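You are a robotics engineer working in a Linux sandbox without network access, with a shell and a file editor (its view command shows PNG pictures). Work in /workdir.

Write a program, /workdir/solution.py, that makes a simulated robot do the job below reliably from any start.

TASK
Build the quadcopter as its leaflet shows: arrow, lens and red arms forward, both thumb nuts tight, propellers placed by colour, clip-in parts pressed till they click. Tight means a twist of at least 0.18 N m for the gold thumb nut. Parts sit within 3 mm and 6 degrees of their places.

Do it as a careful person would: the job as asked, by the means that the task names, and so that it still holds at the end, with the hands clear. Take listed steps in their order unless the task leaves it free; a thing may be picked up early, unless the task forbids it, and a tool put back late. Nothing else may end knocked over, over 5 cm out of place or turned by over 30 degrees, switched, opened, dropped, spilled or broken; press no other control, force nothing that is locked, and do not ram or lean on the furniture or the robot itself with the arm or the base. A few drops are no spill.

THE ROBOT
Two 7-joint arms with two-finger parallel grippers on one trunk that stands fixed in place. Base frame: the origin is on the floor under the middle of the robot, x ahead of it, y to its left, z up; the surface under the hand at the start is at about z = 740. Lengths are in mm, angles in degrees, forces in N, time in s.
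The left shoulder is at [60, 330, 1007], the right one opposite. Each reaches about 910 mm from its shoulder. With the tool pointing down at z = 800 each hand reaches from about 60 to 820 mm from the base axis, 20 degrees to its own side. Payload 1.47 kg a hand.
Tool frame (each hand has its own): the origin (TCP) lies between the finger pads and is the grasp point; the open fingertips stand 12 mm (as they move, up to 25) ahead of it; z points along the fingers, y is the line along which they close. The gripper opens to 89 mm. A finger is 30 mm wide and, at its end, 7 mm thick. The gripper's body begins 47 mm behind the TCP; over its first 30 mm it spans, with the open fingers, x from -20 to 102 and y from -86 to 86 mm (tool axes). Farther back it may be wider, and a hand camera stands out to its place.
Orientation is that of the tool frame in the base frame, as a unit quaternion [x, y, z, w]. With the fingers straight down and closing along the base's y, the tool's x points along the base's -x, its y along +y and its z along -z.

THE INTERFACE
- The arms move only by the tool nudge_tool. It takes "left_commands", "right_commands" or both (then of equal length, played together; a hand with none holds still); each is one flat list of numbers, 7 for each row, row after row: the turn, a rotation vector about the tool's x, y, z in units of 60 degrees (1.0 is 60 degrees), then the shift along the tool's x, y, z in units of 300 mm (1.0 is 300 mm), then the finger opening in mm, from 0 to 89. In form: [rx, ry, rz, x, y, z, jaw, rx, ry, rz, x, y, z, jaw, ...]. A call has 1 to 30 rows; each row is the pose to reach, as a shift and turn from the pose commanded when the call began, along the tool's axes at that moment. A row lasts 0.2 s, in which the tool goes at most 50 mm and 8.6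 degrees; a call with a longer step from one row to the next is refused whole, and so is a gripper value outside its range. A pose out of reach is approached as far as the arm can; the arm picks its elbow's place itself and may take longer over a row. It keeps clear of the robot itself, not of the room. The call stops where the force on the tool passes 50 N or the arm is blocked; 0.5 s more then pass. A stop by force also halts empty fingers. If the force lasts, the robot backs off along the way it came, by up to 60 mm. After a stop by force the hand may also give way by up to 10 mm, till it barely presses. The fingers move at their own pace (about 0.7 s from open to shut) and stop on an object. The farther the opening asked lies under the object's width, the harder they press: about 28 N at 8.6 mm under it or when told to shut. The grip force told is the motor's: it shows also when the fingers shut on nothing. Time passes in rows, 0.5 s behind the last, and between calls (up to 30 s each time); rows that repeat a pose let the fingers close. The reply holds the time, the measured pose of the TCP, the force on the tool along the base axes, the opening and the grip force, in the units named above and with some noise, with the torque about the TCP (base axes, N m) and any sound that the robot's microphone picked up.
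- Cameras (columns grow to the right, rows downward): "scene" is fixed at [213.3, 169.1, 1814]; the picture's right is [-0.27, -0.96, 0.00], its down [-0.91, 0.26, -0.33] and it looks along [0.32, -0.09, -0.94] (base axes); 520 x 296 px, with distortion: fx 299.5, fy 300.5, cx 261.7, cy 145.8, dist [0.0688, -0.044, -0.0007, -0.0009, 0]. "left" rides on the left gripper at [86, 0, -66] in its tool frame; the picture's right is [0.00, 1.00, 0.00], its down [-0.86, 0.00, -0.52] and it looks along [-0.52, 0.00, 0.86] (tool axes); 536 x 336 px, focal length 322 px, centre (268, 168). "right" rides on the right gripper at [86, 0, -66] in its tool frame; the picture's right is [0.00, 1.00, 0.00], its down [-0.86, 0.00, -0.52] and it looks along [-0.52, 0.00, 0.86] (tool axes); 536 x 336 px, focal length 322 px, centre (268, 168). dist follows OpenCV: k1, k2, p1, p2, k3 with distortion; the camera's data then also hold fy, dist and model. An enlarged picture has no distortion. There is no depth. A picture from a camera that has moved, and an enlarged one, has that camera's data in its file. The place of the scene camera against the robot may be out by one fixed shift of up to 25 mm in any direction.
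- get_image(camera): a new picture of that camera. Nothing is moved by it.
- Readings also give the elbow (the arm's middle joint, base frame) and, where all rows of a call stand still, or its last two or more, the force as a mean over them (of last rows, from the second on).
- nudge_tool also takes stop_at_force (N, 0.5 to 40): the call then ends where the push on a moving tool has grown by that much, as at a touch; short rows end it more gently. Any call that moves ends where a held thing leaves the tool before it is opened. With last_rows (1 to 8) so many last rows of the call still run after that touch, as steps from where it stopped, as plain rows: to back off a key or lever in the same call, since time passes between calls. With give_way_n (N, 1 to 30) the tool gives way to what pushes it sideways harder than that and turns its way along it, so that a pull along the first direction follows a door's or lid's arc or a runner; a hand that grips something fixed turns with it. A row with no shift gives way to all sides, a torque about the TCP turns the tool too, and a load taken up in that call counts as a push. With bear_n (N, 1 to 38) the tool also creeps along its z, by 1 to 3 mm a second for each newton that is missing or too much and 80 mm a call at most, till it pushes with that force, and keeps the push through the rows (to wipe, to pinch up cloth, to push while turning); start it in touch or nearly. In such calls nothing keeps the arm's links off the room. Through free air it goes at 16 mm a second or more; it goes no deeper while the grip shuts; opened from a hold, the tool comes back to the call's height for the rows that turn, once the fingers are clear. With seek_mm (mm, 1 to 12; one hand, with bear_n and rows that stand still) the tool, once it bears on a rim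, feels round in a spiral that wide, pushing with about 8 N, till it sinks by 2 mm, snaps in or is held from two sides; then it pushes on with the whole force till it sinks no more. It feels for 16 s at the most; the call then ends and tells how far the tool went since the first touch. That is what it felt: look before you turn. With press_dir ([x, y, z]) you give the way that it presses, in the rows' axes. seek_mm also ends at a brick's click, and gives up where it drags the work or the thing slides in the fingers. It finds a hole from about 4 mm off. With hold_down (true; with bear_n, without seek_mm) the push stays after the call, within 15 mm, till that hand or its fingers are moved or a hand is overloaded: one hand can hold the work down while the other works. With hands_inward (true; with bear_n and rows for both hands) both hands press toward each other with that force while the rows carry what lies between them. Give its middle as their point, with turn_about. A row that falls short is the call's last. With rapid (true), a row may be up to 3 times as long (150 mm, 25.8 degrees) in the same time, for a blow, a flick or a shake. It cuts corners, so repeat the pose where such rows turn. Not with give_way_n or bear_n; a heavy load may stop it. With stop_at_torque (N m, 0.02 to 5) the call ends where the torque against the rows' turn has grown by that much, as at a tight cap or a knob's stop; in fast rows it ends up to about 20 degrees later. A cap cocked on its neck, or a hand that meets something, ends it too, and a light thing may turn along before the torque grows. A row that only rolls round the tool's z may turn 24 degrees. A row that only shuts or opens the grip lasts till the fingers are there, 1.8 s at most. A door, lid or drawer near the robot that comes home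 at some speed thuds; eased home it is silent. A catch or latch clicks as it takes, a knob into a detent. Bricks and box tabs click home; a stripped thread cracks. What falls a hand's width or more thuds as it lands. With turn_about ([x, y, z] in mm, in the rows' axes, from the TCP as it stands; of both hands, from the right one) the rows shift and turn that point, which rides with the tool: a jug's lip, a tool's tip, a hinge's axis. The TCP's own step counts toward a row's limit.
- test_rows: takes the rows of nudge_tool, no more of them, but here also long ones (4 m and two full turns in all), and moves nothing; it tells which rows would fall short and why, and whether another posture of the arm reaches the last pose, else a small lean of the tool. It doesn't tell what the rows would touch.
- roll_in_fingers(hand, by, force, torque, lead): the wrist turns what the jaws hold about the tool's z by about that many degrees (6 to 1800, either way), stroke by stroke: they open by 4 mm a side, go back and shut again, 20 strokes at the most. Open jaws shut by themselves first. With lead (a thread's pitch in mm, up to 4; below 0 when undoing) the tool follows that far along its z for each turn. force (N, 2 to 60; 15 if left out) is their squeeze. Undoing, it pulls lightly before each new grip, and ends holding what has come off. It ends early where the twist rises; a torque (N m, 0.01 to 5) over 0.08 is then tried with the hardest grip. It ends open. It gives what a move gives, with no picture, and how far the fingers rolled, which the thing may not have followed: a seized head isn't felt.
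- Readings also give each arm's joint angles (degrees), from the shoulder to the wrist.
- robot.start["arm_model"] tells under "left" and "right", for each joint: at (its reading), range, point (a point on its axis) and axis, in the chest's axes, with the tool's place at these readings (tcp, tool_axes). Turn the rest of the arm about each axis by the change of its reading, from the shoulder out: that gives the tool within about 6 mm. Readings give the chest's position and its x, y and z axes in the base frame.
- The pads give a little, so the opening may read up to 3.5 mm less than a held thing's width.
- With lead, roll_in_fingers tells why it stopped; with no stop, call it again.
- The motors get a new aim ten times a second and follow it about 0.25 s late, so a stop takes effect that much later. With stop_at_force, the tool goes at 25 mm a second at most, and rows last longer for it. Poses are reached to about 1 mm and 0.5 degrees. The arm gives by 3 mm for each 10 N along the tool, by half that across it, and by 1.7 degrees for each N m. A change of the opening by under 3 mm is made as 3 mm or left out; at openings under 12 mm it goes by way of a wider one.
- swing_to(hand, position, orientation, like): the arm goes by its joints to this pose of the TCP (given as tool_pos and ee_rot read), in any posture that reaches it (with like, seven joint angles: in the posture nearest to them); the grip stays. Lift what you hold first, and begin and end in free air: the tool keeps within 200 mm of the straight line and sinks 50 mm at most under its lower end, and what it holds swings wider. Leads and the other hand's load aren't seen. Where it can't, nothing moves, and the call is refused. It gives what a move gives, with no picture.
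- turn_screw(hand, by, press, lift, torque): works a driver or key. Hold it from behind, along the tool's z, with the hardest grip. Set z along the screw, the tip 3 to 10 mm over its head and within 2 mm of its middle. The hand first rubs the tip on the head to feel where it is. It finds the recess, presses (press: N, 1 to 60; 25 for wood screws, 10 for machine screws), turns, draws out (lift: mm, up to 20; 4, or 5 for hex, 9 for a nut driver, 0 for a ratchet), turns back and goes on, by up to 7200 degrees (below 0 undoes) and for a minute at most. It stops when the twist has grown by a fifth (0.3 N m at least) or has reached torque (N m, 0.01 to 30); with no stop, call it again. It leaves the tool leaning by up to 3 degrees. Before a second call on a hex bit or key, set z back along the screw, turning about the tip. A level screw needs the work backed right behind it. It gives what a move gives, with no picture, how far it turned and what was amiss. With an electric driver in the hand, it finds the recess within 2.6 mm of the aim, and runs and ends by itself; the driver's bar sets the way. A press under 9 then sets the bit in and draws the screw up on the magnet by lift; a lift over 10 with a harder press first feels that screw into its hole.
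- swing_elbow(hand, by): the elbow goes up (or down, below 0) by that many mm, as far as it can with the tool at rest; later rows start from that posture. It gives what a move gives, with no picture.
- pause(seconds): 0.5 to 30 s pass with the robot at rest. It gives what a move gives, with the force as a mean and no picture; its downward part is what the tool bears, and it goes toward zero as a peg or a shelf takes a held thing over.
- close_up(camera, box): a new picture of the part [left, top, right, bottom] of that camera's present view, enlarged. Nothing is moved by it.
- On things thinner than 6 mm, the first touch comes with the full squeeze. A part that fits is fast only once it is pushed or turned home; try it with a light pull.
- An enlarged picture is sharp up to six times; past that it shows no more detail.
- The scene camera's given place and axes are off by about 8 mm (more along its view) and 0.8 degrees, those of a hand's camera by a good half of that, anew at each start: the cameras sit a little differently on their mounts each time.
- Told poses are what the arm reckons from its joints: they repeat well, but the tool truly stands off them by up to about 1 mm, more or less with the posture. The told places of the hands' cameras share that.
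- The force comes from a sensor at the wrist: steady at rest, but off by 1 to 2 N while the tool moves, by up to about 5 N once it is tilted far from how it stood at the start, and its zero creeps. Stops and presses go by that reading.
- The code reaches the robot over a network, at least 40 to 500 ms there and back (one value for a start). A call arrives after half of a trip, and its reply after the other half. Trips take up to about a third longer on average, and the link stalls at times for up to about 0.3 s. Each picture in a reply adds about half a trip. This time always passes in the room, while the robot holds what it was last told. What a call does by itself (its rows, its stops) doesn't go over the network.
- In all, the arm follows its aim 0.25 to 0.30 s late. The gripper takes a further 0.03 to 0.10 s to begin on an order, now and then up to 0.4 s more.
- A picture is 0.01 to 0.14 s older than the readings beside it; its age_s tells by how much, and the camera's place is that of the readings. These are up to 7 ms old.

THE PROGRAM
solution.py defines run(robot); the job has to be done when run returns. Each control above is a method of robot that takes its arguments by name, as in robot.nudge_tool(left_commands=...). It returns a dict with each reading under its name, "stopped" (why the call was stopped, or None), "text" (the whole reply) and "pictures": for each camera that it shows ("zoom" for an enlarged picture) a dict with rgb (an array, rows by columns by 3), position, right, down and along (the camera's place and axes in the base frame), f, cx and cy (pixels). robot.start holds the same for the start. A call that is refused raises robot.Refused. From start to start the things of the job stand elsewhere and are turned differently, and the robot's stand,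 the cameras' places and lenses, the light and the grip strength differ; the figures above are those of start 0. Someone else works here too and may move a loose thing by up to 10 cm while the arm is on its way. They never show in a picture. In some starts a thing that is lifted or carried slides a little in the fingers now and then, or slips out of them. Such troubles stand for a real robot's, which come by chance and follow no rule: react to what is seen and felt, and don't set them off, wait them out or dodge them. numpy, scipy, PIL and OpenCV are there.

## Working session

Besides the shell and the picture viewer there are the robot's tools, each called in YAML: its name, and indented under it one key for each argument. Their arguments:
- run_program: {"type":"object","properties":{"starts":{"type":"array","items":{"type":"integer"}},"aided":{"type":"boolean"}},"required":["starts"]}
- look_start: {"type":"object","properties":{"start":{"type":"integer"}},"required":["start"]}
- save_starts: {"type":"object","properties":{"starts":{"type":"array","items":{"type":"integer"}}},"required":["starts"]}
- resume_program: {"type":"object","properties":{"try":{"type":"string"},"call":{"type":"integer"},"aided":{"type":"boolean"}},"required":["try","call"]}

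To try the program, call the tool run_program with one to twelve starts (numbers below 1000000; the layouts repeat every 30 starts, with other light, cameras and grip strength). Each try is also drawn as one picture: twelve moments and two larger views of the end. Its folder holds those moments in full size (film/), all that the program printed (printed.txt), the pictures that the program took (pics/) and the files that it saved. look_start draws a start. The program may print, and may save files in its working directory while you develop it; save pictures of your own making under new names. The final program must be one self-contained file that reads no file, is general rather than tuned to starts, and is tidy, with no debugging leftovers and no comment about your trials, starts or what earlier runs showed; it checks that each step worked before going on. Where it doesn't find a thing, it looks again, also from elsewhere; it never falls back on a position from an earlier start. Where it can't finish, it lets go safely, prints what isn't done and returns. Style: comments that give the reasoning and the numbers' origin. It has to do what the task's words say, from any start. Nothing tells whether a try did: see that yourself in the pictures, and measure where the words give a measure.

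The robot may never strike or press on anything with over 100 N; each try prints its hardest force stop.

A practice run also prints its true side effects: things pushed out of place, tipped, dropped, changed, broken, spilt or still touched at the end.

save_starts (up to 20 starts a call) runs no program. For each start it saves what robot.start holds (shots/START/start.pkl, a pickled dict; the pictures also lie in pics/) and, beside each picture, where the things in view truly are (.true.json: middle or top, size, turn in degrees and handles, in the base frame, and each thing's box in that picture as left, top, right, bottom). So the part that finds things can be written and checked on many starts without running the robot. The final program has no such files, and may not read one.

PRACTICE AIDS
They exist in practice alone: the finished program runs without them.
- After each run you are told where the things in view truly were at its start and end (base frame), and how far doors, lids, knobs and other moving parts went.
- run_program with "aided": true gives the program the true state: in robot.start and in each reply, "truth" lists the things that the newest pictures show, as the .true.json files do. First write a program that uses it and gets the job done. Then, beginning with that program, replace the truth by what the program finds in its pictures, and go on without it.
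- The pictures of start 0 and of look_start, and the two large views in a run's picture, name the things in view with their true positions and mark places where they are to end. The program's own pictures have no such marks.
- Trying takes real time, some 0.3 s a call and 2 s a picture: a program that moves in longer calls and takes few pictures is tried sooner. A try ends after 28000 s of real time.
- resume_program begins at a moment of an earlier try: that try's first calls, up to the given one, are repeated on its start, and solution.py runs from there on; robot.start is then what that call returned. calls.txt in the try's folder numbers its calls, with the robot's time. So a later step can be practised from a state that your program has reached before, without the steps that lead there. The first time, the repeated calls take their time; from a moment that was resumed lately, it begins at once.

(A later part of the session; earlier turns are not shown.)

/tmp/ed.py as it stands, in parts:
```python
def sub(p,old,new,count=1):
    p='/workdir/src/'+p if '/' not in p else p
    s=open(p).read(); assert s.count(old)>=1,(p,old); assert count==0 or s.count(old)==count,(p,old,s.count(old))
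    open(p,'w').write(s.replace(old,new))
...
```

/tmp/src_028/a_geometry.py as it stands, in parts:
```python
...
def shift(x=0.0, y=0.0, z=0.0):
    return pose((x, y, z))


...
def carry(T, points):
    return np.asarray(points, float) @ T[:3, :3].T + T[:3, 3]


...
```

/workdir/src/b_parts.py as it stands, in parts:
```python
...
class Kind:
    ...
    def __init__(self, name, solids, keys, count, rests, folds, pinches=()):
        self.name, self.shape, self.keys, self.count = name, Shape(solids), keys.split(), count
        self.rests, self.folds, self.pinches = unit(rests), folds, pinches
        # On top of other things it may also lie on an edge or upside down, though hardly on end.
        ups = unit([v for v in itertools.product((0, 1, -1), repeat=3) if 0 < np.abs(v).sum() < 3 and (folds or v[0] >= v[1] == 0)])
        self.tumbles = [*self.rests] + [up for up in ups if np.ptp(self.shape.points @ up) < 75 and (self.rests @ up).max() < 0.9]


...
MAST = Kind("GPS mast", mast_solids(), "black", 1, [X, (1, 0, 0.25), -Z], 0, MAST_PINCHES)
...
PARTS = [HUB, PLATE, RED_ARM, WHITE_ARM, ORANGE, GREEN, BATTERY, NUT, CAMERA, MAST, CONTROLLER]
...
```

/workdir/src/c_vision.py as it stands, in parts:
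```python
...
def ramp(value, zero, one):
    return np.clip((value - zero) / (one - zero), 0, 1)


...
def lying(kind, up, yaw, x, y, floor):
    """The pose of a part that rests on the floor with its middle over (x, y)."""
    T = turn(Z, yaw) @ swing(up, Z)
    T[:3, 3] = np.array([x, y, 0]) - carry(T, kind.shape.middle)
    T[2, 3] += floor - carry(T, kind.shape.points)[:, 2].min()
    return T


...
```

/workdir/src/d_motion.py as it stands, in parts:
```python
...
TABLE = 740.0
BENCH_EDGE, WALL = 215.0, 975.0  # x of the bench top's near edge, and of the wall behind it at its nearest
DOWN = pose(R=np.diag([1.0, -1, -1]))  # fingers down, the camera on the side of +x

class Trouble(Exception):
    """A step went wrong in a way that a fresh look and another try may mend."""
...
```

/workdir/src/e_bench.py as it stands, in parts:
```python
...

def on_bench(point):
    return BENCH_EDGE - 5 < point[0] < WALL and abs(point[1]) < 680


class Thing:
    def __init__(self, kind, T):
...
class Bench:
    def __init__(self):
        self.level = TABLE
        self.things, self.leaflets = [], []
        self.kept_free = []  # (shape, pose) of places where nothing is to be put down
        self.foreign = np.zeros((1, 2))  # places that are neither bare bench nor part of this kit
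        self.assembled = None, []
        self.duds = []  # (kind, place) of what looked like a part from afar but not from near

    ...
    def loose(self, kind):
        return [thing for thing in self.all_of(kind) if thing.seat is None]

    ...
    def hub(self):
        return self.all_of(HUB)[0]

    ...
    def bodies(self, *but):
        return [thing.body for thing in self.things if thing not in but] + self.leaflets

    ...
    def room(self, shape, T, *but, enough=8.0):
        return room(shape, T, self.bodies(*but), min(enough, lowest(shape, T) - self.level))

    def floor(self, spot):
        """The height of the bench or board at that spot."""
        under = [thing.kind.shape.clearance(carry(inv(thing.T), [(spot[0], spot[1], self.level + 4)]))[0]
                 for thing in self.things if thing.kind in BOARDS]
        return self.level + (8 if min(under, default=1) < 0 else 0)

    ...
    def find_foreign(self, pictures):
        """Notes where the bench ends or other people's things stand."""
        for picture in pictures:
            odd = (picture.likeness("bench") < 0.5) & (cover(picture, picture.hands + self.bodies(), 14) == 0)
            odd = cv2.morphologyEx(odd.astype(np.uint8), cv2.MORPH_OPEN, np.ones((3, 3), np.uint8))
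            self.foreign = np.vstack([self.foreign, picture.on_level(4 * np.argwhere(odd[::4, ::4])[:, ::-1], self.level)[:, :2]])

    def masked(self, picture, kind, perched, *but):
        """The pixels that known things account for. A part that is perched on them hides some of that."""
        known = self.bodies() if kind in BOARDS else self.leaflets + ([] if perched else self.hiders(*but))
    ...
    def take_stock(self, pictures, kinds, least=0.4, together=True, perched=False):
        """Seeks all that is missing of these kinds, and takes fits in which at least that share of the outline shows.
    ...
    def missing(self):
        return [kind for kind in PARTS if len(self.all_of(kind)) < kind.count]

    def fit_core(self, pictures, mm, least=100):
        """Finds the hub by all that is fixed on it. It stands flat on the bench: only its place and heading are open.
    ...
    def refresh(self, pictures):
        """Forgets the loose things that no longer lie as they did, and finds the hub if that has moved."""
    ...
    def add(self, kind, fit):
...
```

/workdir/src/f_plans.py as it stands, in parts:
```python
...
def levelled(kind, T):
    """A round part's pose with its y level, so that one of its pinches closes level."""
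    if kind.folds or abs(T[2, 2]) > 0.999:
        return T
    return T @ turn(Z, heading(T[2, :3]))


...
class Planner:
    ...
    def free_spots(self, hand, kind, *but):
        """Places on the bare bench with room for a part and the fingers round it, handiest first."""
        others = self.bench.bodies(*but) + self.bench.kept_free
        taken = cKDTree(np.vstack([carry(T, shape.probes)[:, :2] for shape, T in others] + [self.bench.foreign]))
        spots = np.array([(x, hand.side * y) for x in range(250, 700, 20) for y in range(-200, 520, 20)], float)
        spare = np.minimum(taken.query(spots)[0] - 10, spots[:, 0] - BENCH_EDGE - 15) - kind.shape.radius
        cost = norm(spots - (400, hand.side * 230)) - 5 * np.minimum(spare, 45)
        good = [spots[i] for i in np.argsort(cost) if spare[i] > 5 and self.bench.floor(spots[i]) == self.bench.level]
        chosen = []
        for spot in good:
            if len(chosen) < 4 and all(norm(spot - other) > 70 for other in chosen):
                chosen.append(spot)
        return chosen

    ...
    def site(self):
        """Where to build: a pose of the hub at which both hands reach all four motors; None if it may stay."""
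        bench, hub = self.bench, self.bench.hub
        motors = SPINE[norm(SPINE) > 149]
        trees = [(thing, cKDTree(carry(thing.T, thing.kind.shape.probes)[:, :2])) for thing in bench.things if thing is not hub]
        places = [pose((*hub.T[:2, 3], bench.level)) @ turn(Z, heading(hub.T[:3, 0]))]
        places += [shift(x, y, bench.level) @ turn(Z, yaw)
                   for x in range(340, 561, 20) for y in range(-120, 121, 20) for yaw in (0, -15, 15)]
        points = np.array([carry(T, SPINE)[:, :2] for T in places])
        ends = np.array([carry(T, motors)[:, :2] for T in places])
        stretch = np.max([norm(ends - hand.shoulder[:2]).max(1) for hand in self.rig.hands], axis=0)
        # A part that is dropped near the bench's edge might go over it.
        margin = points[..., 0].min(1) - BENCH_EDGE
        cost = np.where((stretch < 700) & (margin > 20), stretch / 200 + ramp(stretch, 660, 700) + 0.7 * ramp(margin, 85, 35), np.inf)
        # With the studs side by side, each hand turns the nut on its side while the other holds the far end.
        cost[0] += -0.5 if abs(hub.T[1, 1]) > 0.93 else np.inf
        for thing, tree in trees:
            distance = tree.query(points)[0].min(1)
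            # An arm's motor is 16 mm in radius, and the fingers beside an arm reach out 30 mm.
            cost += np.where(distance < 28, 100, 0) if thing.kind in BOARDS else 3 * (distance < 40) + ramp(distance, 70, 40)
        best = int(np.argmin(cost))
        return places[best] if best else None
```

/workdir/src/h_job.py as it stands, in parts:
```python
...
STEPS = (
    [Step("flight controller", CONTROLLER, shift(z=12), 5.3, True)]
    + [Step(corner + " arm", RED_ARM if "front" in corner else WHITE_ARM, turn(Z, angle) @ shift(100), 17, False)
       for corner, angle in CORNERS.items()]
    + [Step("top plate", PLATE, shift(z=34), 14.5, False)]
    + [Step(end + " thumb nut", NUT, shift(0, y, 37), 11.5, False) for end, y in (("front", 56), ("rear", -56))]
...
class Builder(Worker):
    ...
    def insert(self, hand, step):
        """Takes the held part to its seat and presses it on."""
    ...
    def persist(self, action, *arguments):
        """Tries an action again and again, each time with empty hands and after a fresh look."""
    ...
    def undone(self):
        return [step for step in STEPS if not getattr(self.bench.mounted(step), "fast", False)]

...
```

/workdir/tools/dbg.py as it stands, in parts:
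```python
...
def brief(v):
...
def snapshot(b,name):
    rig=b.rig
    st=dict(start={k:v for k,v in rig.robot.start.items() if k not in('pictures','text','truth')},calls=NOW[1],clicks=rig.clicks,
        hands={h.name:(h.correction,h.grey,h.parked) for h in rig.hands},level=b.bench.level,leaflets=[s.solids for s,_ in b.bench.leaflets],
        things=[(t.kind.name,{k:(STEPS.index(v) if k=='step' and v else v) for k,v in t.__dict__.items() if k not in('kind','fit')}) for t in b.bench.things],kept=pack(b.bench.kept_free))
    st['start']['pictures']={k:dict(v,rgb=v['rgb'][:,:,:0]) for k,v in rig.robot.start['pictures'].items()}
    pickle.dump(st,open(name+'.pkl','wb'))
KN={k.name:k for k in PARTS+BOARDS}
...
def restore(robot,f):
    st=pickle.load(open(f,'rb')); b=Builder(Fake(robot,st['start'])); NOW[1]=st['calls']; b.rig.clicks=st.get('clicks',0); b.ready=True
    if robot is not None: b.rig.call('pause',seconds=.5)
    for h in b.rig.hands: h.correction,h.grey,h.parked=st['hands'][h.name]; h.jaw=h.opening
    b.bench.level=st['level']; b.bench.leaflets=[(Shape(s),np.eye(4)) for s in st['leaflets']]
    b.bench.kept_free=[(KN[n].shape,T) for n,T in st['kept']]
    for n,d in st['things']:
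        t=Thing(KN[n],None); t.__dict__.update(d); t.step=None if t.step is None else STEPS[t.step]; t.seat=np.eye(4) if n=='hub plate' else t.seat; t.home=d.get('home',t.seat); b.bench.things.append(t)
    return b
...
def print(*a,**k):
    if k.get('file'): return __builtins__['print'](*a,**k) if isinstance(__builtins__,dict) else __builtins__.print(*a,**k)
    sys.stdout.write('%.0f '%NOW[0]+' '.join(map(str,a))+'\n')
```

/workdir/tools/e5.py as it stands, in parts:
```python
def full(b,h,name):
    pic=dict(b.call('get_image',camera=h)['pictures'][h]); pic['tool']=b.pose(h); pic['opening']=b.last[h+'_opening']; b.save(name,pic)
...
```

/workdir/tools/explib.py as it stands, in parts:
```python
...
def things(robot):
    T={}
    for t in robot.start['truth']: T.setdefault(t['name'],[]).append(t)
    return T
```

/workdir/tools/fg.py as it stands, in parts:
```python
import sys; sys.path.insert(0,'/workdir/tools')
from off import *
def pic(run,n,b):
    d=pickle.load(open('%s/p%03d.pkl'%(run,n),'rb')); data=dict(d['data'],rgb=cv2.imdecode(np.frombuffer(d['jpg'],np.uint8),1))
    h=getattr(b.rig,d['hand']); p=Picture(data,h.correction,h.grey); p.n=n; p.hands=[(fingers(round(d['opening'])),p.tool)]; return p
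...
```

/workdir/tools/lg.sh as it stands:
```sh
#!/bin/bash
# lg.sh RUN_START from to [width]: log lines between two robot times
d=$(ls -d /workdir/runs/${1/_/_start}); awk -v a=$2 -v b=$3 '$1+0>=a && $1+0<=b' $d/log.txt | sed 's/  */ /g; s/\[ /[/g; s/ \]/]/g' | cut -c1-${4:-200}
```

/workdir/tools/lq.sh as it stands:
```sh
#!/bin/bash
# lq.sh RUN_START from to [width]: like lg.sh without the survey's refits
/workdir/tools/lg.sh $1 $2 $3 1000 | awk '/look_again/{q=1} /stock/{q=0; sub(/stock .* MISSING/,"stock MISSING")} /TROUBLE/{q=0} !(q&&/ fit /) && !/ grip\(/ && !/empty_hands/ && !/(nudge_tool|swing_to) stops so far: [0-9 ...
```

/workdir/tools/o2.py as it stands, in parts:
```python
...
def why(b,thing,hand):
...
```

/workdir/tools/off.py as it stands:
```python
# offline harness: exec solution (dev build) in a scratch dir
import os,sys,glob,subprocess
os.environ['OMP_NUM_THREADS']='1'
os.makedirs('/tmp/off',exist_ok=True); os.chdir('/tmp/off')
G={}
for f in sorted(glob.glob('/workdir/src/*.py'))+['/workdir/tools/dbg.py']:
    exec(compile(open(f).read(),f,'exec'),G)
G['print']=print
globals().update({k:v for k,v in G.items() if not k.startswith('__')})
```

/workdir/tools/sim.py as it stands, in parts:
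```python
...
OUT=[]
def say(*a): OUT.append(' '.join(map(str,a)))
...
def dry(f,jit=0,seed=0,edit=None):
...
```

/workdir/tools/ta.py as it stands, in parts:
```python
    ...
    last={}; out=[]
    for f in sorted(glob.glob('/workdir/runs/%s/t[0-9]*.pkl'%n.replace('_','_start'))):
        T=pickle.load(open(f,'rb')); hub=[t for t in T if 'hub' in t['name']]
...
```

View /workdir/view/m.png

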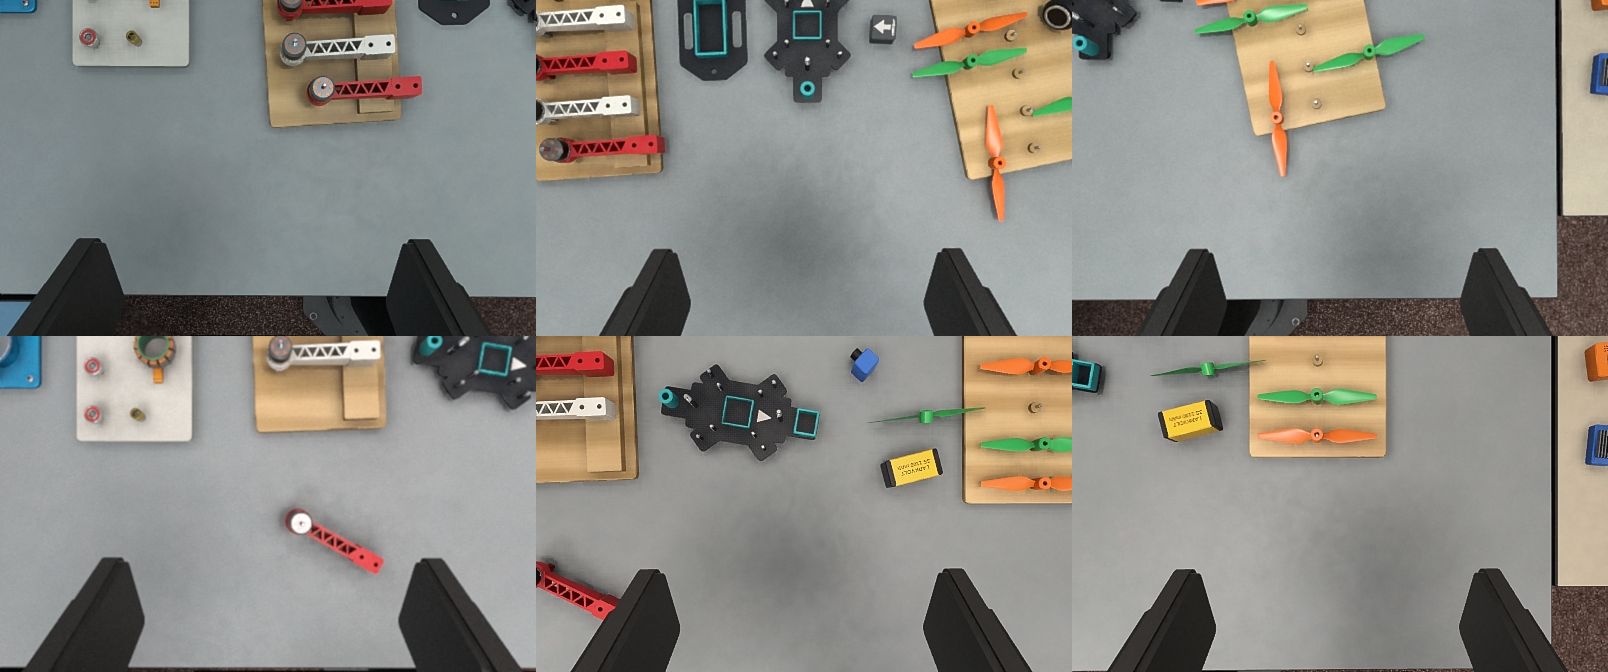

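```bash
cd /workdir; cat > /tmp/e3.py <<'E'
import sys; sys.path.insert(0,'/workdir/tools')
from ed import *
sub('d_motion.py','''BENCH_EDGE, WALL = 215.0, 975.0  # x of the bench top's near edge, and of the wall behind it at its nearest
''','''BENCH_EDGE, WALL = 200.0, 975.0  # the least x of the bench top's near edge, and of the wall behind it
''')
sub('e_bench.py','''        self.level = TABLE
''','''        self.level, self.edge = TABLE, BENCH_EDGE
''')
sub('e_bench.py','''def on_bench(point):
    return BENCH_EDGE - 5 < point[0] < WALL and abs(point[1]) < 680


''','')
sub('e_bench.py','''    def floor(self, spot):''','''    def holds(self, point):
        return self.edge < point[0] < WALL and abs(point[1]) < 680

    def floor(self, spot):''')
sub('e_bench.py','on_bench(','self.holds(',2)
sub('e_bench.py','''[:, ::-1], self.level)[:, :2]])
''','''[:, ::-1], self.level)[:, :2]])
        x, y = self.foreign.T
        self.edge = max(BENCH_EDGE, np.percentile(x[(x < 280) & (np.abs(y) < 420)], 97))
''')
sub('f_plans.py','spots[:, 0] - BENCH_EDGE - 15)','spots[:, 0] - self.bench.edge - 25)')
sub('f_plans.py','min(1) - BENCH_EDGE','min(1) - bench.edge')
sub('f_plans.py','(margin > 20)','(margin > 30)')
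sub('f_plans.py','ramp(margin, 85, 35)','ramp(margin, 100, 50)')
sub('/workdir/tools/dbg.py',"level=b.bench.level,","level=b.bench.level,edge=b.bench.edge,foreign=b.bench.foreign,")
sub('/workdir/tools/dbg.py',"    b.bench.kept_free=[(KN","    b.bench.edge=st.get('edge',200); b.bench.foreign=st.get('foreign',b.bench.foreign)\n    b.bench.kept_free=[(KN")
E
python3 /tmp/e3.py; cat > /tmp/a4.py <<'E'
import sys; sys.path.insert(0,'/workdir/tools')
from fg import *
for f in sys.argv[1:]:
    f='/workdir/'+f; b=restore(None,f); run=os.path.dirname(f); P=[pic(run,n,b) for n in range(1,7)]
    b.bench.foreign=np.zeros((1,2)); b.bench.find_foreign(P); st=pickle.load(open(f,'rb')); st['edge']=b.bench.edge; st['foreign']=b.bench.foreign; pickle.dump(st,open(f,'wb')); print(round(b.bench.edge),end=' ')
E
python3 /tmp/a4.py $(cat /tmp/snaps.txt); sed -n 60,100p tools/sim.py; sed -i 's/^Bench.seek=.*/Bench.seek=lambda *a:None; Bench.masked=lambda *a:None; G["printed"]=lambda *a:True/' tools/sim.py
(python3 tools/sim.py $(head -15 /tmp/snaps.txt) > /tmp/s1.txt 2>&1 &  python3 tools/sim.py $(tail -15 /tmp/snaps.txt) > /tmp/s2.txt 2>&1; wait); cat /tmp/s1.txt /tmp/s2.txt | cut -c1-420
```

```text
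200 200 200 200 245 200 200 200 200 200 200 200 200 200 200 200 200 245 245 200 200 200 246 245 200 200 200 247 200 200     if edit: edit(b,rng)
    G['TRIES']=2
    miss=[k.name for k in b.bench.missing()]
    left=b.go_on(b.persist(b.settle_hub) if 's_hub' in f else True)
    return '%s %s %.0fs cpu%.0f %s: '%('FAIL' if left else 'ok',f.split('/')[-2][4:],b.rig.time,time.process_time()-t0,miss or '')+' '.join(OUT)
if __name__=='__main__':
    a=sys.argv[1:]; jit=0
    if a[0]=='-j': jit=float(a[1]); a=a[2:]
    import multiprocessing as mp
    with mp.Pool(2) as P:
        for r in P.starmap(dry,[(os.path.join('/workdir',f),jit,i) for i,f in enumerate(a)]): builtins.print(r)
ok start69 833s cpu16 : came put plat put cont arm arm arm arm plat nut nut batt mast put GPS mast(r w44 l45 c3.6) came prop prop HANDOVER prop prop
ok start101 824s cpu15 : plat put cont arm arm arm arm plat nut HANDOVER nut HANDOVER batt GPS mast(l w44 l66 c3.1) came prop prop HANDOVER prop prop
ok start115 839s cpu19 : plat put cont arm arm arm arm plat nut nut HANDOVER batt GPS mast(r w44 l67 c4.0) came put came prop prop prop green propeller(r w16 l1 c5.4) put prop
ok start90 780s cpu10 : plat put cont arm arm arm arm plat nut nut batt mast put GPS mast(l w44 l52 c3.5) came prop prop prop prop
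ok start92 818s cpu12 : plat put cont arm arm arm arm HANDOVER plat nut nut batt GPS mast(r w44 l60 c4.7) came put came prop prop prop prop HANDOVER
ok start93 828s cpu19 : plat put cont arm arm arm arm top plate(l w75 l21 c4.1) nut nut batt mast put GPS mast(l w44 l60 c3.5) came HANDOVER put came prop prop prop prop
ok start97 871s cpu12 : plat put cont put cont arm arm arm arm plat put plat nut nut batt mast put GPS mast(l w44 l60 c2.9) came prop prop HANDOVER prop prop
ok start102 825s cpu12 : plat put cont arm arm arm arm plat put plat nut nut battery(r w34 l23 c4.0) GPS mast(r w8 l47 c4.6 sp3) put GPS mast(r w44 l67 c3.1) came prop prop prop prop
ok start106 849s cpu16 : plat put cont arm arm arm arm plat nut nut battery(r w68 l42 c4.0 sp5) put batt mast put GPS mast(r w44 l52 c3.2) came put came prop prop prop prop
ok start125 856s cpu16 : prop put plat put cont arm arm arm arm top plate(l w41 l39 c4.0) put plat nut nut batt mast put GPS mast(r w44 l52 c3.7) came put came prop prop prop prop
ok start138 883s cpu15 : plat put cont arm arm arm arm top plate(l w75 l25 c5.7) put plat nut nut batt GPS mast(r w8 l46 c4.2) put GPS mast(r w44 l68 c3.3) nose camera(r w26 l58 c6.2 sk24) put came prop prop prop prop HANDOVER
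ok start121 832s cpu11 : cont put plat put cont arm arm arm arm plat nut nut battery(r w68 l50 c3.5) put batt mast put GPS mast(r w44 l68 c3.3) came prop prop prop prop
ok start124 809s cpu9 : plat put cont arm arm arm arm plat nut nut batt put batt GPS mast(l w44 l61 c3.0) came prop prop prop prop
ok start126 850s cpu11 : plat put cont arm arm arm arm HANDOVER plat nut nut batt put batt mast put GPS mast(l w44 l45 c3.3) came prop prop prop prop
ok start128 828s cpu10 : plat put cont arm arm arm arm plat nut nut HANDOVER batt mast put GPS mast(l w44 l45 c3.6) came prop prop prop prop
ok start130 818s cpu16 : prop put plat put cont arm arm arm arm plat nut nut batt mast put GPS mast(r w44 l60 c3.4) came orange propeller(r w16 l23 c4.1) prop prop prop
ok start133 785s cpu13 : plat put cont arm arm arm arm plat nut nut batt put batt GPS mast(r w44 l47 c4.7) came prop orange propeller(l w16 l19 c4.7) prop prop
ok start134 828s cpu17 : batt put plat put cont arm arm arm arm top plate(l w75 l34 c7.2 sp5) put plat nut nut batt mast put GPS mast(r w44 l68 c3.4) came prop prop prop prop
ok start135 813s cpu10 : arm put plat put cont arm arm arm arm top plate(l w75 l34 c6.0) put plat nut nut batt GPS mast(l w44 l60 c3.1) came prop prop prop prop
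ok start137 775s cpu9 : plat put cont arm arm arm arm plat nut nut batt mast put GPS mast(r w44 l68 c3.2) came prop prop prop prop
ok start139 765s cpu8 : plat put cont arm arm arm arm plat nut nut batt GPS mast(r w44 l58 c2.8) came prop prop prop prop
ok start140 815s cpu9 : plat put cont arm arm arm arm plat put plat nut nut batt put batt GPS mast(r w44 l50 c3.7) came prop prop prop prop
ok start141 826s cpu10 : plat put cont arm arm arm arm put arm plat nut nut battery(r w68 l15 c4.7) mast put GPS mast(l w44 l68 c3.4) came prop prop prop prop
ok start142 800s cpu8 : plat put flight controller(r w32 l20 c5.0) arm arm arm arm plat put plat nut nut batt mast came prop prop prop prop
ok start143 806s cpu10 : plat put cont arm arm arm arm top plate(l w75 l25 c5.5) put plat nut nut batt mast put GPS mast(r w44 l68 c3.2) came prop prop prop prop
ok start144 768s cpu9 : plat put cont arm arm arm arm plat nut nut batt mast came prop prop prop prop
ok start146 815s cpu13 : plat put cont arm arm arm arm plat nut nut batt mast put GPS mast(r w44 l60 c3.2) came prop prop HANDOVER prop prop
ok start147 841s cpu9 : plat put cont arm arm arm arm plat nut nut put nut batt put batt GPS mast(r w44 l59 c3.1) nose camera(r w32 l43 c4.1) put came prop prop prop prop
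ok start148 844s cpu11 : plat put cont arm arm arm arm plat put plat nut nut batt mast put GPS mast(r w44 l68 c3.2) came prop orange propeller(r w16 l1 c5.4) put prop prop prop
ok start149 828s cpu14 : plat put flight controller(r w32 l31 c4.5 sp3) put cont arm arm arm arm plat nut nut batt mast put GPS mast(r w44 l60 c3.1) came prop prop prop green propeller(r w16 l11 c8.5) put prop
```

```bash
cd /workdir; mv src /tmp/src_new; cp -r /tmp/src_028 src; python3 tools/sim.py $(grep "start101\|start115\|start92\|start126\|start128\|start93" /tmp/snaps.txt) 2>&1 | cut -c1-300; rm -r src; mv /tmp/src_new src
```

```text
multiprocessing.pool.RemoteTraceback: 
"""
Traceback (most recent call last):
  File "/workdir/tools/sim.py", line 57, in dry
    b=restore(None,f); OUT.clear(); b.rig.robot.Refused=KeyError; rng=np.random.default_rng(seed); t0=time.process_time()
  File "/workdir/tools/dbg.py", line 106, in restore
    b.bench.edge=st.get('edge',200); b.bench.foreign=st.get('foreign',b.bench.foreign)
                                                                      ^^^^^^^^^^^^^^^
AttributeError: 'Bench' object has no attribute 'foreign'
"""

The above exception was the direct cause of the following exception:

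Traceback (most recent call last):
  File "/workdir/tools/sim.py", line 70, in <module>
    for r in P.starmap(dry,[(os.path.join('/workdir',f),jit,i) for i,f in enumerate(a)]): builtins.print(r)
             ~~~~~~~~~^^^^^^^^^^^^^^^^^^^^^^^^^^^^^^^^^^^^^^^^^^^^^^^^^^^^^^^^^^^^^^^^^^
AttributeError: 'Bench' object has no attribute 'foreign'
```

```bash
cd /workdir; ls src | head -3; sed -i "s/st.get('foreign',b.bench.foreign)/st.get('foreign',np.zeros((1,2)))/" tools/dbg.py; mv src /tmp/src_new; cp -r /tmp/src_028 src; python3 tools/sim.py $(grep "start101\|start115\|start92\|start126\|start128\|start93" /tmp/snaps.txt) 2>&1 | cut -c1-300; rm -r src; mv /tmp/src_new src; grep -c foreign src/e_bench.py
```

```text
a_geometry.py
b_parts.py
c_vision.py
ok start101 824s cpu20 : plat put cont arm arm arm arm plat nut HANDOVER nut HANDOVER batt GPS mast(l w44 l66 c3.1) came prop prop HANDOVER prop prop
ok start115 839s cpu17 : plat put cont arm arm arm arm plat nut nut HANDOVER batt GPS mast(r w44 l67 c4.0) came put came prop prop prop green propeller(r w16 l1 c5.4) put prop
ok start92 821s cpu12 : plat put cont arm arm arm arm HANDOVER plat nut nut batt GPS mast(r w44 l60 c4.7) came put came prop prop prop prop HANDOVER
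ok start93 828s cpu25 : plat put cont arm arm arm arm top plate(l w75 l21 c4.1) nut nut batt mast put GPS mast(l w44 l60 c3.5) came HANDOVER put came prop prop prop prop
ok start126 846s cpu13 : plat put cont arm arm arm arm HANDOVER plat nut nut batt put batt mast put GPS mast(l w44 l45 c3.3) came prop prop prop prop
ok start128 805s cpu9 : plat put cont arm arm arm arm plat nut nut HANDOVER batt mast put GPS mast(r w44 l68 c3.3) came prop prop prop prop
4
```

```bash
cd /workdir; tools/lq.sh 028_184 540 700 150 | grep -v " fit " | head -20; grep -n "stock" runs/028_start184/log.txt | sed -n 6,10p | cut -c1-90; cat > tools/ts.py <<'E'
# ts.py RUN_START SNAP first-picture [near-picture]: the search of look_again, offline
import sys; sys.path.insert(0,'/workdir/tools')
from fg import *
def look(run,snap,n,near=None):
    run='/workdir/runs/'+run.replace('_','_start'); b=restore(None,run+'/'+snap+'.pkl'); bench=b.bench
    P=[pic(run,k,b) for k in range(n,n+6)]; t0=time.process_time(); old=list(bench.things)
    def rep(s): print(' ',s,'%.0fs'%(time.process_time()-t0),[(brief(t),round(t.fit.share,2)) for t in bench.things if t not in old],'MISSING',[k.name for k in bench.missing()])
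    bench.refresh(P); print(run[-8:],snap,[k.name for k in bench.missing()]); bench.take_stock(P,PARTS,.6); rep('first')
    if bench.missing():
        N=[pic(run,k,b) for k in range(near,near+3)] if near else []
        if N: bench.fit_core(N,3)
        bench.take_stock(N+P,PARTS,.6,perched=True); rep('perched')
    if bench.missing():
        bench.take_stock(N+P,PARTS,perched=True); rep('last')
if __name__=='__main__':
    a=sys.argv[1:]; look(a[0],a[1],*map(int,a[2:]))
E
python3 tools/ts.py 028_188 s_look_65 24;  python3 tools/ts.py 028_186 s_look_879 276 282; python3 tools/ts.py 028_181 s_look_878 265
```

```text
 546 PUSH 22.0:0 0.2:1 0.1:3 -0.0:7 -0.0:8 -0.0:12 [-2.4 1.7 11.9]
 551 mount(rear right arm) #374
 551 locate(white arm@[371.7 221.9 750.8] y141 t90, left) #374
 558 relay(white arm@[373.9 221.9 753.8] y140 t91) -> None 
 558 handover -> Pick(left w22 mid[-52. 0. 23.] lean3 inpart90 roll-14 spare8 cost1.5) 
 558 take(Pick(left w22 mid[-52. 0. 23.] lean3 inpart90 roll-14 spare8 cost1.5), [2]) #378
 568 hand_over(left, rear right arm) #386
 568 meeting -> (0.0, , [600. 0. 997.9] y-180 t45) 
 577 #392 nudge_tool stops so far: 1, the hardest at 50 N | stopped in row 3 (right hand): the force on the tool changed by as much as was asked (hand
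 584 TROUBLE handing the white arm over went wrong in hand_over 
 584 put_down(left, [343.8 247.8 753.8] y150 t90) #396
 590 TROUBLE something lies where the white arm was to be put down in put_down 
 591 put_down(left, [328.1 411. 753.8] y180 t90) #400
 598 look_again() #405
 617 stock MISSING []
 617 mount(rear right arm) #419
 617 locate(white arm@[328.1 410.5 773.7] y-180 t90, left) #419
 627 recognise white arm ('0.78/682', '[319.7 409.4 752.9] y-178 t91')
 627 relay(white arm@[319.7 409.4 752.9] y-178 t91) -> None 
 627 handover -> Pick(left w22 mid[-52. 0. 23.] lean2 inpart90 roll-8 spare8 cost1.4) 
245: 411  stock [77, 78, 79, 80, 81, 82] top plate [488. 104. 746.]0.77; white arm [530. 3
338: 504  stock [96, 97, 98, 99, 100, 101] top plate [488. 104. 746.]0.77; orange propelle
449: 617  stock [115, 116, 117, 118, 119, 120] top plate [488. 104. 746.]0.77; orange prop
516: 686  stock [127, 128, 129, 130, 131, 132] top plate [488. 104. 746.]0.77; orange prop
593: 761  stock [144, 145, 146, 147, 148, 149] orange propeller [ 418. -355.  745.]0.89; o
start188 s_look_65 ['flight controller']
  first 15s [('flight controller@[ 375.3 -425.4  755.1] y109 t91', np.float64(0.83))] MISSING []
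start186 s_look_879 ['battery']
  first 2s [] MISSING ['battery']
  perched 22s [('battery@[ 644.5 -364.6  761.5] y99 t16', np.float64(0.61))] MISSING []
start181 s_look_878 ['GPS mast']
  first 6s [] MISSING ['GPS mast']
  perched 23s [] MISSING ['GPS mast']
  last 38s [] MISSING ['GPS mast']
```

```bash
cd /workdir; tools/lq.sh 028_184 655 830 130 | grep -v " fit " | head -14; grep "stock" runs/028_start184/log.txt | sed -n 9,16p | sed 's/\].*MISSING/] MISSING/'
```

```text
 658 TROUBLE something lies where the white arm was to be put down in put_down 
 660 put_down(left, [328.1 411. 753.8] y180 t90) #446
 668 look_again() #451
 686 stock MISSING []
 686 mount(rear right arm) #465
 686 locate(white arm@[328. 410.6 767.2] y-180 t90, left) #465
 692 relay(white arm@[318.3 408. 752.9] y-177 t91) -> None 
 692 handover -> Pick(left w22 mid[-52. 0. 23.] lean3 inpart90 roll-6 spare8 cost1.4) 
 692 take(Pick(left w22 mid[-52. 0. 23.] lean3 inpart90 roll-6 spare8 cost1.4), [2]) #470
 702 hand_over(left, rear right arm) #478
 702 meeting -> (0.0, , [600. 0. 997.9] y-180 t45) 
 722 #491 nudge_tool heard: thud | stops so far: 1, the hardest at 50 N F [0. -0.4 0.6] open 88.8
 722 DROP rear right arm [367.8 -38.9 926.2] y-35 t171
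 722 TROUBLE dropped rear right arm in mount 
 686  stock [127, 128, 129, 130, 131, 132] MISSING []
 761  stock [144, 145, 146, 147, 148, 149] MISSING ['white arm']
 776  stock [150, 151, 152] MISSING ['white arm']
 823  stock [153, 154, 155, 156, 157, 158, 159, 160, 161, 162, 163, 164] MISSING ['white arm']
 892  stock [172, 173, 174, 175, 176, 177] MISSING ['white arm']
 905  stock [178, 179, 180] MISSING ['white arm']
 959  stock [181, 182, 183, 184, 185, 186, 187, 188, 189, 190, 191, 192] MISSING ['white arm']
1005  stock [196, 197, 198, 199, 200, 201] MISSING []
```

```bash
cd /workdir; python3 tools/ts.py 028_184 s_look_491 144 150; python3 tools/vf.py 028_184 150 151 152 147 -n -s 1.2
```

```text
Traceback (most recent call last):
  File "/workdir/tools/ts.py", line 16, in <module>
    a=sys.argv[1:]; look(a[0],a[1],*map(int,a[2:]))
                    ~~~~^^^^^^^^^^^^^^^^^^^^^^^^^^^
  File "/workdir/tools/ts.py", line 5, in look
    run='/workdir/runs/'+run.replace('_','_start'); b=restore(None,run+'/'+snap+'.pkl'); bench=b.bench
                                                      ~~~~~~~^^^^^^^^^^^^^^^^^^^^^^^^^^
  File "/workdir/tools/dbg.py", line 102, in restore
    st=pickle.load(open(f,'rb')); b=Builder(Fake(robot,st['start'])); NOW[1]=st['calls']; b.rig.clicks=st.get('clicks',0); b.ready=True
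                   ~~~~^^^^^^^^
FileNotFoundError: [Errno 2] No such file or directory: '/workdir/runs/028_start184/s_look_491.pkl'
```

View /workdir/view/m.png

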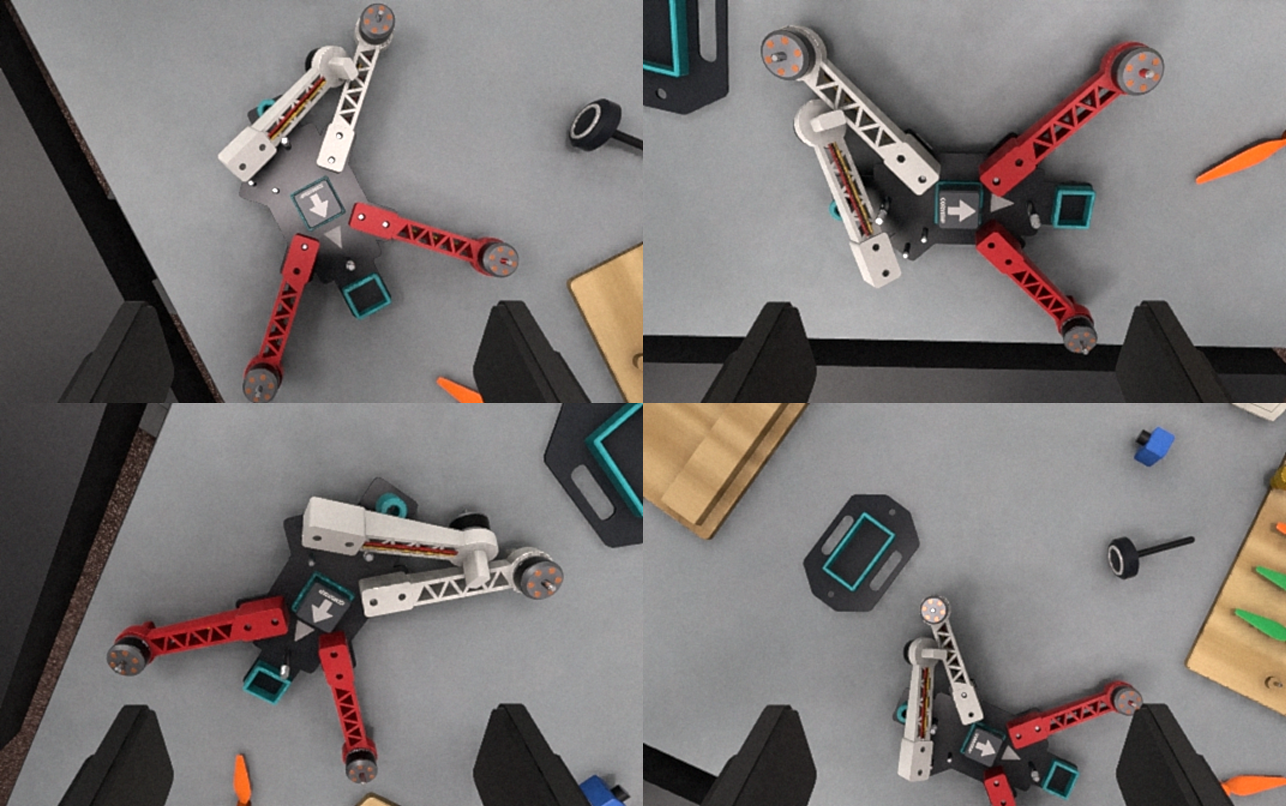

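```bash
cd /workdir; s=$(ls runs/028_start184/s_look_49*.pkl | head -1); python3 tools/ts.py 028_184 $(basename $s .pkl) 144 150; cat > /tmp/a5.py <<'E'
import sys; sys.path.insert(0,'/workdir/tools')
from off import *
for k in PARTS: print(k.name,len(k.rests),len(k.tumbles))
E
python3 /tmp/a5.py | paste -sd';'
```

```text
hub plate 1 2;top plate 1 6;red arm 3 8;white arm 3 8;orange propeller 3 8;green propeller 3 8;battery 6 18;thumb nut 3 5;nose camera 6 18;GPS mast 3 3;flight controller 6 18ls: cannot access 'runs/028_start184/s_look_49*.pkl': No such file or directory
Traceback (most recent call last):
  File "/workdir/tools/ts.py", line 16, in <module>
    a=sys.argv[1:]; look(a[0],a[1],*map(int,a[2:]))
                    ~~~~^^^^^^^^^^^^^^^^^^^^^^^^^^^
  File "/workdir/tools/ts.py", line 5, in look
    run='/workdir/runs/'+run.replace('_','_start'); b=restore(None,run+'/'+snap+'.pkl'); bench=b.bench
                                                      ~~~~~~~^^^^^^^^^^^^^^^^^^^^^^^^^^
  File "/workdir/tools/dbg.py", line 102, in restore
    st=pickle.load(open(f,'rb')); b=Builder(Fake(robot,st['start'])); NOW[1]=st['calls']; b.rig.clicks=st.get('clicks',0); b.ready=True
                   ~~~~^^^^^^^^
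FileNotFoundError: [Errno 2] No such file or directory: '/workdir/runs/028_start184/.pkl.pkl'
```

```bash
cd /workdir; sed -i 's/np.ptp(self.shape.points @ up) < 75/np.ptp(self.shape.points @ up) < 80/' src/b_parts.py; python3 /tmp/a5.py | paste -sd';'; ls runs/028_start184/s_look_*.pkl | xargs -n1 basename | paste -sd' '
```

```text
hub plate 1 2;top plate 1 6;red arm 3 8;white arm 3 8;orange propeller 3 8;green propeller 3 8;battery 6 18;thumb nut 3 5;nose camera 6 18;GPS mast 3 5;flight controller 6 18
s_look_1011.pkl s_look_1039.pkl s_look_1068.pkl s_look_1112.pkl s_look_1141.pkl s_look_1170.pkl s_look_1199.pkl s_look_1245.pkl s_look_1274.pkl s_look_1303.pkl s_look_1332.pkl s_look_1376.pkl s_look_1405.pkl s_look_1434.pkl s_look_1463.pkl s_look_1507.pkl s_look_1536.pkl s_look_1565.pkl s_look_1594.pkl s_look_1637.pkl s_look_1665.pkl s_look_1694.pkl s_look_1723.pkl s_look_1767.pkl s_look_1796.pkl s_look_1825.pkl s_look_1854.pkl s_look_192.pkl s_look_258.pkl s_look_325.pkl s_look_405.pkl s_look_451.pkl s_look_505.pkl s_look_586.pkl s_look_645.pkl s_look_673.pkl s_look_722.pkl s_look_750.pkl s_look_779.pkl s_look_808.pkl s_look_852.pkl s_look_881.pkl s_look_91.pkl s_look_910.pkl s_look_939.pkl s_look_982.pkl
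```

```bash
cd /workdir; grep -n "look_again" runs/028_start184/log.txt | sed -n 6,9p; python3 tools/ts.py 028_184 s_look_505 144 150
```

```text
495: 668 look_again() #451
574: 741 look_again() #505
669: 874 look_again() #586
740: 983 look_again() #645
start184 s_look_505 ['top plate', 'white arm']
  first 7s [('top plate@[487.4 105.1 739.3] y78 t0', np.float64(0.8))] MISSING ['white arm']
  perched 130s [('top plate@[487.4 105.1 739.3] y78 t0', np.float64(0.8)), ('white arm@[382.9 -35.4 796.1] y19 t141', np.float64(0.64))] MISSING []
```

```bash
cd /workdir; cat > tools/fuzz.py <<'E'
# fuzz.py SEED SNAP...: dry run in which every part falls once into a random rest
import sys; sys.path.insert(0,'/workdir/tools')
from sim import *
STATE={}
_ins=Builder.insert
def insert(self,hand,step):
    if step not in STATE['done']:
        STATE['done'].add(step); rng=STATE['rng']; t=hand.load.thing; b=self.bench; k=t.kind
        a,c=hand.tool[:2,3],(b.hub.T@step.seats[0])[:2,3]
        for _ in range(500):
            p=a+(c-a)*rng.uniform(0,.7)+rng.normal(0,45,2); up=k.rests[rng.integers(len(k.rests))]
            if k is MAST and up[0]==1: continue
            T=lying(k,up,rng.uniform(0,360),*p,b.floor(p))
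            if b.edge+20<p[0]<880 and room(k.shape,shift(z=.5)@T,b.bodies())>0.2: break
        t.T=T; t.seen=t.laid=False; b.things.append(t); hand.load=None; hand.jaw=hand.opening=89.
        say('\n   DROP',step.name,p.round(),up.round(1),'>'); raise Trouble('x')
    return _ins(self,hand,step)
Builder.insert=insert
def go_on(self,going=True):
    G['TRIES']=4
    for step in self.undone():
        if not self.persist(self.mount,step):
            say('FAILED'); snapshot(self,'/tmp/fz_%s_%d'%(STATE['name'],STEPS.index(step))); t=self.bench.loose(step.kind)[0] if self.bench.loose(step.kind) else Thing(step.kind,None)
            if t not in self.bench.things: self.bench.things.append(t)
            for h in self.rig.hands: h.load=None
            t.step,t.home,t.seat,t.fast=step,step.seats[0],step.seats[0],True; t.T=self.bench.hub.T@t.seat
    return 'FAILED' in OUT
Builder.go_on=go_on
def one(f,seed):
    STATE.update(done=set(),rng=np.random.default_rng(seed),name='%d'%seed)
    s=dry(f).replace('Trouble: x. ',''); L=s.split('\n')
    return '%s seed %d\n'%(L[0][:32],seed)+'\n'.join(l[:330] for l in L[1:] if 'Trouble' in l or '!' in l or l.count('put')>3 or '-v' in sys.argv)
if __name__=='__main__':
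    import multiprocessing as mp
    a=[x for x in sys.argv[2:] if x!='-v']
    with mp.Pool(2) as P:
        for r in P.starmap(one,[(os.path.join('/workdir',f),int(sys.argv[1])*100+i) for i,f in enumerate(a)],1): builtins.print(r.rstrip())
E
time python3 tools/fuzz.py 1 $(head -12 /tmp/snaps.txt) 2>&1 | tail -60
```

```text
Still running in the background as job /tmp/bash_jobs.1000/407283bb5c5e (pid 9148).
```

```bash
cat /tmp/bash_jobs.1000/407283bb5c5e/stdout /tmp/bash_jobs.1000/407283bb5c5e/stderr
```

```text
ok start69 1406s cpu46 : came pu seed 100
ok start101 1330s cpu48 : plat p seed 101
   DROP battery [603. -73.] [-0. -1. -0.] > batt !reach right st385 roll125 put_down<put_down<lay_aside<fetch !reach right st385 roll125 set_jaw<let_go<put_down<put_down put batt GPS mast(l w44 l66 c3.1)
ok start115 1443s cpu26 : plat p seed 102
ok start90 1263s cpu58 : plat pu seed 103
FAIL start92 1189s cpu36 : plat  seed 104
   DROP rear left arm [683.  78.] [0. 1. 0.] > arm HANDOVER put arm Trouble: a pose is out of the right hand's reach. put arm Trouble: a pose is out of the right hand's reach. put arm Trouble: a pose is out of the right hand's reach. FAILED Trouble: no white arm is in sight. Trouble: no white arm is in sight. Trouble: no white a
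   DROP rear right propeller [316.  39.] [-0. -0. -1.] > Trouble: the fingers can't get at the green propeller. Trouble: the fingers can't get at the green propeller. Trouble: the fingers can't get at the green propeller. FAILED
FAIL start93 1174s cpu618 : plat seed 105
   DROP front thumb nut [486. -11.] [1. 0. 0.] > Trouble: the fingers can't get at the thumb nut. Trouble: the fingers can't get at the thumb nut. Trouble: the fingers can't get at the thumb nut. FAILED Trouble: the fingers can't get at the thumb nut. Trouble: the fingers can't get at the thumb nut. Trouble: the fingers can't ge
ok start97 1344s cpu41 : plat pu seed 106
ok start102 1384s cpu29 : plat p seed 107
ok start106 1404s cpu50 : plat p seed 108
ok start125 1335s cpu36 : prop p seed 109
ok start138 1424s cpu46 : plat p seed 110
ok start121 1359s cpu36 : cont p seed 111
   DROP battery [ 321. -186.] [0. 1. 0.] > batt put batt !reach left st299 roll-105 put_down<put_down<lay_aside<fetch !reach left st299 roll-105 set_jaw<let_go<put_down<put_down !reach left st299 roll-107 let_go<put_down<put_down<lay_aside put batt mast put GPS mast(r w44 l68 c3.3)

real	12m19.735s
user	17m49.414s
sys	0m0.583s
```

```bash
cd /workdir; ls /tmp/fz_*; cat > tools/top.py <<'E'
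# top.py SNAP...: top view of what a snapshot knows
import sys; sys.path.insert(0,'/workdir/tools')
from o2 import *
COL=dict(black=(50,50,50),red=(40,40,220),white=(235,235,235),teal=(170,170,30),gold=(30,180,220),green=(70,170,50),orange=(40,120,250),blue=(200,80,30),wood=(130,180,210),dark=(90,90,90))
def top(b,c,half=200,s=1.3):
    im=np.full((int(2*half*s),)*2+(3,),150,np.uint8); S=[(carry(t.T,p),col) for t in b.bench.things for col,p in t.kind.shape.solids]
    for p,col in sorted(S,key=lambda e:e[0][:,2].max()):
        q=np.c_[half-(p[:,1]-c[1]),half-(p[:,0]-c[0])]*s; h=cv2.convexHull(q.astype(np.int32)); cv2.fillConvexPoly(im,h,COL.get(col,(120,120,120))); cv2.polylines(im,[h],True,(0,0,0),1)
    return im
if __name__=='__main__':
    ims=[]
    for f in sys.argv[1:]:
        b=restore(None,f); step=STEPS[int(f.split('_')[-1][:-4])]; ims.append(top(b,b.bench.hub.T[:2,3]))
        for t in b.bench.loose(step.kind):
            t.T=levelled(t.kind,t.T); print(brief(t))
            for h in b.rig.hands: why(b,t,h)
    cv2.imwrite('/workdir/view/m.png',np.hstack(ims))
E
python3 tools/top.py /tmp/fz_104_14.pkl /tmp/fz_105_6.pkl
```

```text
/tmp/fz_104_14.pkl
/tmp/fz_104_3.pkl
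/tmp/fz_104_4.pkl
/tmp/fz_105_6.pkl
/tmp/fz_105_7.pkl
green propeller@[315.8  39.3 754.1] y63 t180
((15.6, 0), 'white arm') 8; ((15.6, 10), 'white arm') 12; ((15.6, 20), 'white arm') 12; 
((15.6, 0), 'white arm') 4; ((15.6, 10), 'white arm') 6; ((15.6, 20), 'white arm') 8; 
thumb nut@[ 711.8 -282.2  750.7] y81 t8

((15.9, 0), 'fits') 50; ((15.9, 10), 'fits') 370; ((15.9, 20), 'fits') 265; ((15.9, 30), 'fits') 162; ((15.9, 40), 'fits') 144; ((15.9, 50), 'fits') 108; ((15.9, 60), 'fits') 60; ((15.9, 70), 'fits') 45; ((15.9, 80), 'fits') 13; ((25.7, 0), 'OK') 50; ((25.7, 10), 'OK') 355; ((25.7, 10), 'reaches') 15; ((25.7, 20), 'OK') 230; ((25.7, 20), 'reaches') 35; ((25.7, 30), 'OK') 168; ((25.7, 30), 'green propeller') 4; ((25.7, 30), 'propeller board') 8; ((25.7, 30), 'reaches') 10; ((25.7, 40), 'OK') 126; ((25.7, 40), 'green propeller') 3; ((25.7, 40), 'orange propeller') 8; ((25.7, 40), 'propeller board') 15; ((25.7, 40), 'reaches') 16; ((25.7, 50), 'OK') 83; ((25.7, 50), 'bench') 23; ((25.7, 50), 'propeller board') 46; ((25.7, 60), 'OK') 46; ((25.7, 60), 'bench') 19; ((25.7, 60), 'green propeller') 3; ((25.7, 60), 'propeller board') 40; ((25.7, 70), 'OK') 21; ((25.7, 70), 'bench') 28; ((25.7, 70), 'green propeller') 2; ((25.7, 70), 'orange propeller') 4; ((25.7, 70), 'propeller board') 45; ((25.7, 70), 'reaches') 4; ((25.7, 80), 'bench') 12; ((25.7, 80), 'propeller board') 27; 
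thumb nut@[495.4 -16.  752.1] y-28 t90
((15.9, 0), 'fits') 2; ((15.9, 10), 'fits') 21; ((15.9, 20), 'fits') 36; ((15.9, 30), 'fits') 76; ((15.9, 40), 'fits') 53; ((15.9, 50), 'fits') 106; ((15.9, 60), 'fits') 127; ((15.9, 70), 'fits') 61; ((15.9, 80), 'fits') 111; ((25.7, 0), 'white arm') 2; ((25.7, 10), 'white arm') 21; ((25.7, 20), 'white arm') 36; ((25.7, 30), 'hub plate') 4; ((25.7, 30), 'white arm') 72; ((25.7, 40), 'hub plate') 15; ((25.7, 40), 'white arm') 38; ((25.7, 50), 'hub plate') 36; ((25.7, 50), 'red arm') 9; ((25.7, 50), 'white arm') 63; ((25.7, 60), 'bench') 6; ((25.7, 60), 'hub plate') 68; ((25.7, 60), 'red arm') 12; ((25.7, 60), 'white arm') 42; ((25.7, 70), 'hub plate') 51; ((25.7, 70), 'orange propeller') 4; ((25.7, 80), 'bench') 6; ((25.7, 80), 'hub plate') 62; ((25.7, 80), 'orange propeller') 20; ((25.7, 80), 'red arm') 26; ((25.7, 80), 'white arm') 4; 
((15.9, 0), 'fits') 4; ((15.9, 10), 'fits') 28; ((15.9, 20), 'fits') 48; ((15.9, 30), 'fits') 81; ((15.9, 40), 'fits') 59; ((15.9, 50), 'fits') 85; ((15.9, 60), 'fits') 96; ((15.9, 70), 'fits') 75; ((15.9, 70), 'propeller board') 3; ((15.9, 80), 'fits') 97; ((15.9, 80), 'propeller board') 6; ((25.7, 0), 'white arm') 4; ((25.7, 10), 'white arm') 28; ((25.7, 20), 'white arm') 48; ((25.7, 30), 'hub plate') 6; ((25.7, 30), 'red arm') 2; ((25.7, 30), 'white arm') 73; ((25.7, 40), 'hub plate') 16; ((25.7, 40), 'red arm') 3; ((25.7, 40), 'white arm') 32; ((25.7, 50), 'hub plate') 36; ((25.7, 50), 'red arm') 9; ((25.7, 50), 'white arm') 41; ((25.7, 60), 'bench') 4; ((25.7, 60), 'hub plate') 61; ((25.7, 60), 'propeller board') 4; ((25.7, 60), 'red arm') 2; ((25.7, 60), 'white arm') 17; ((25.7, 70), 'hub plate') 54; ((25.7, 70), 'orange propeller') 2; ((25.7, 70), 'propeller board') 18; ((25.7, 80), 'hub plate')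 55; ((25.7, 80), 'orange propeller') 7; ((25.7, 80), 'propeller board') 33; 
```

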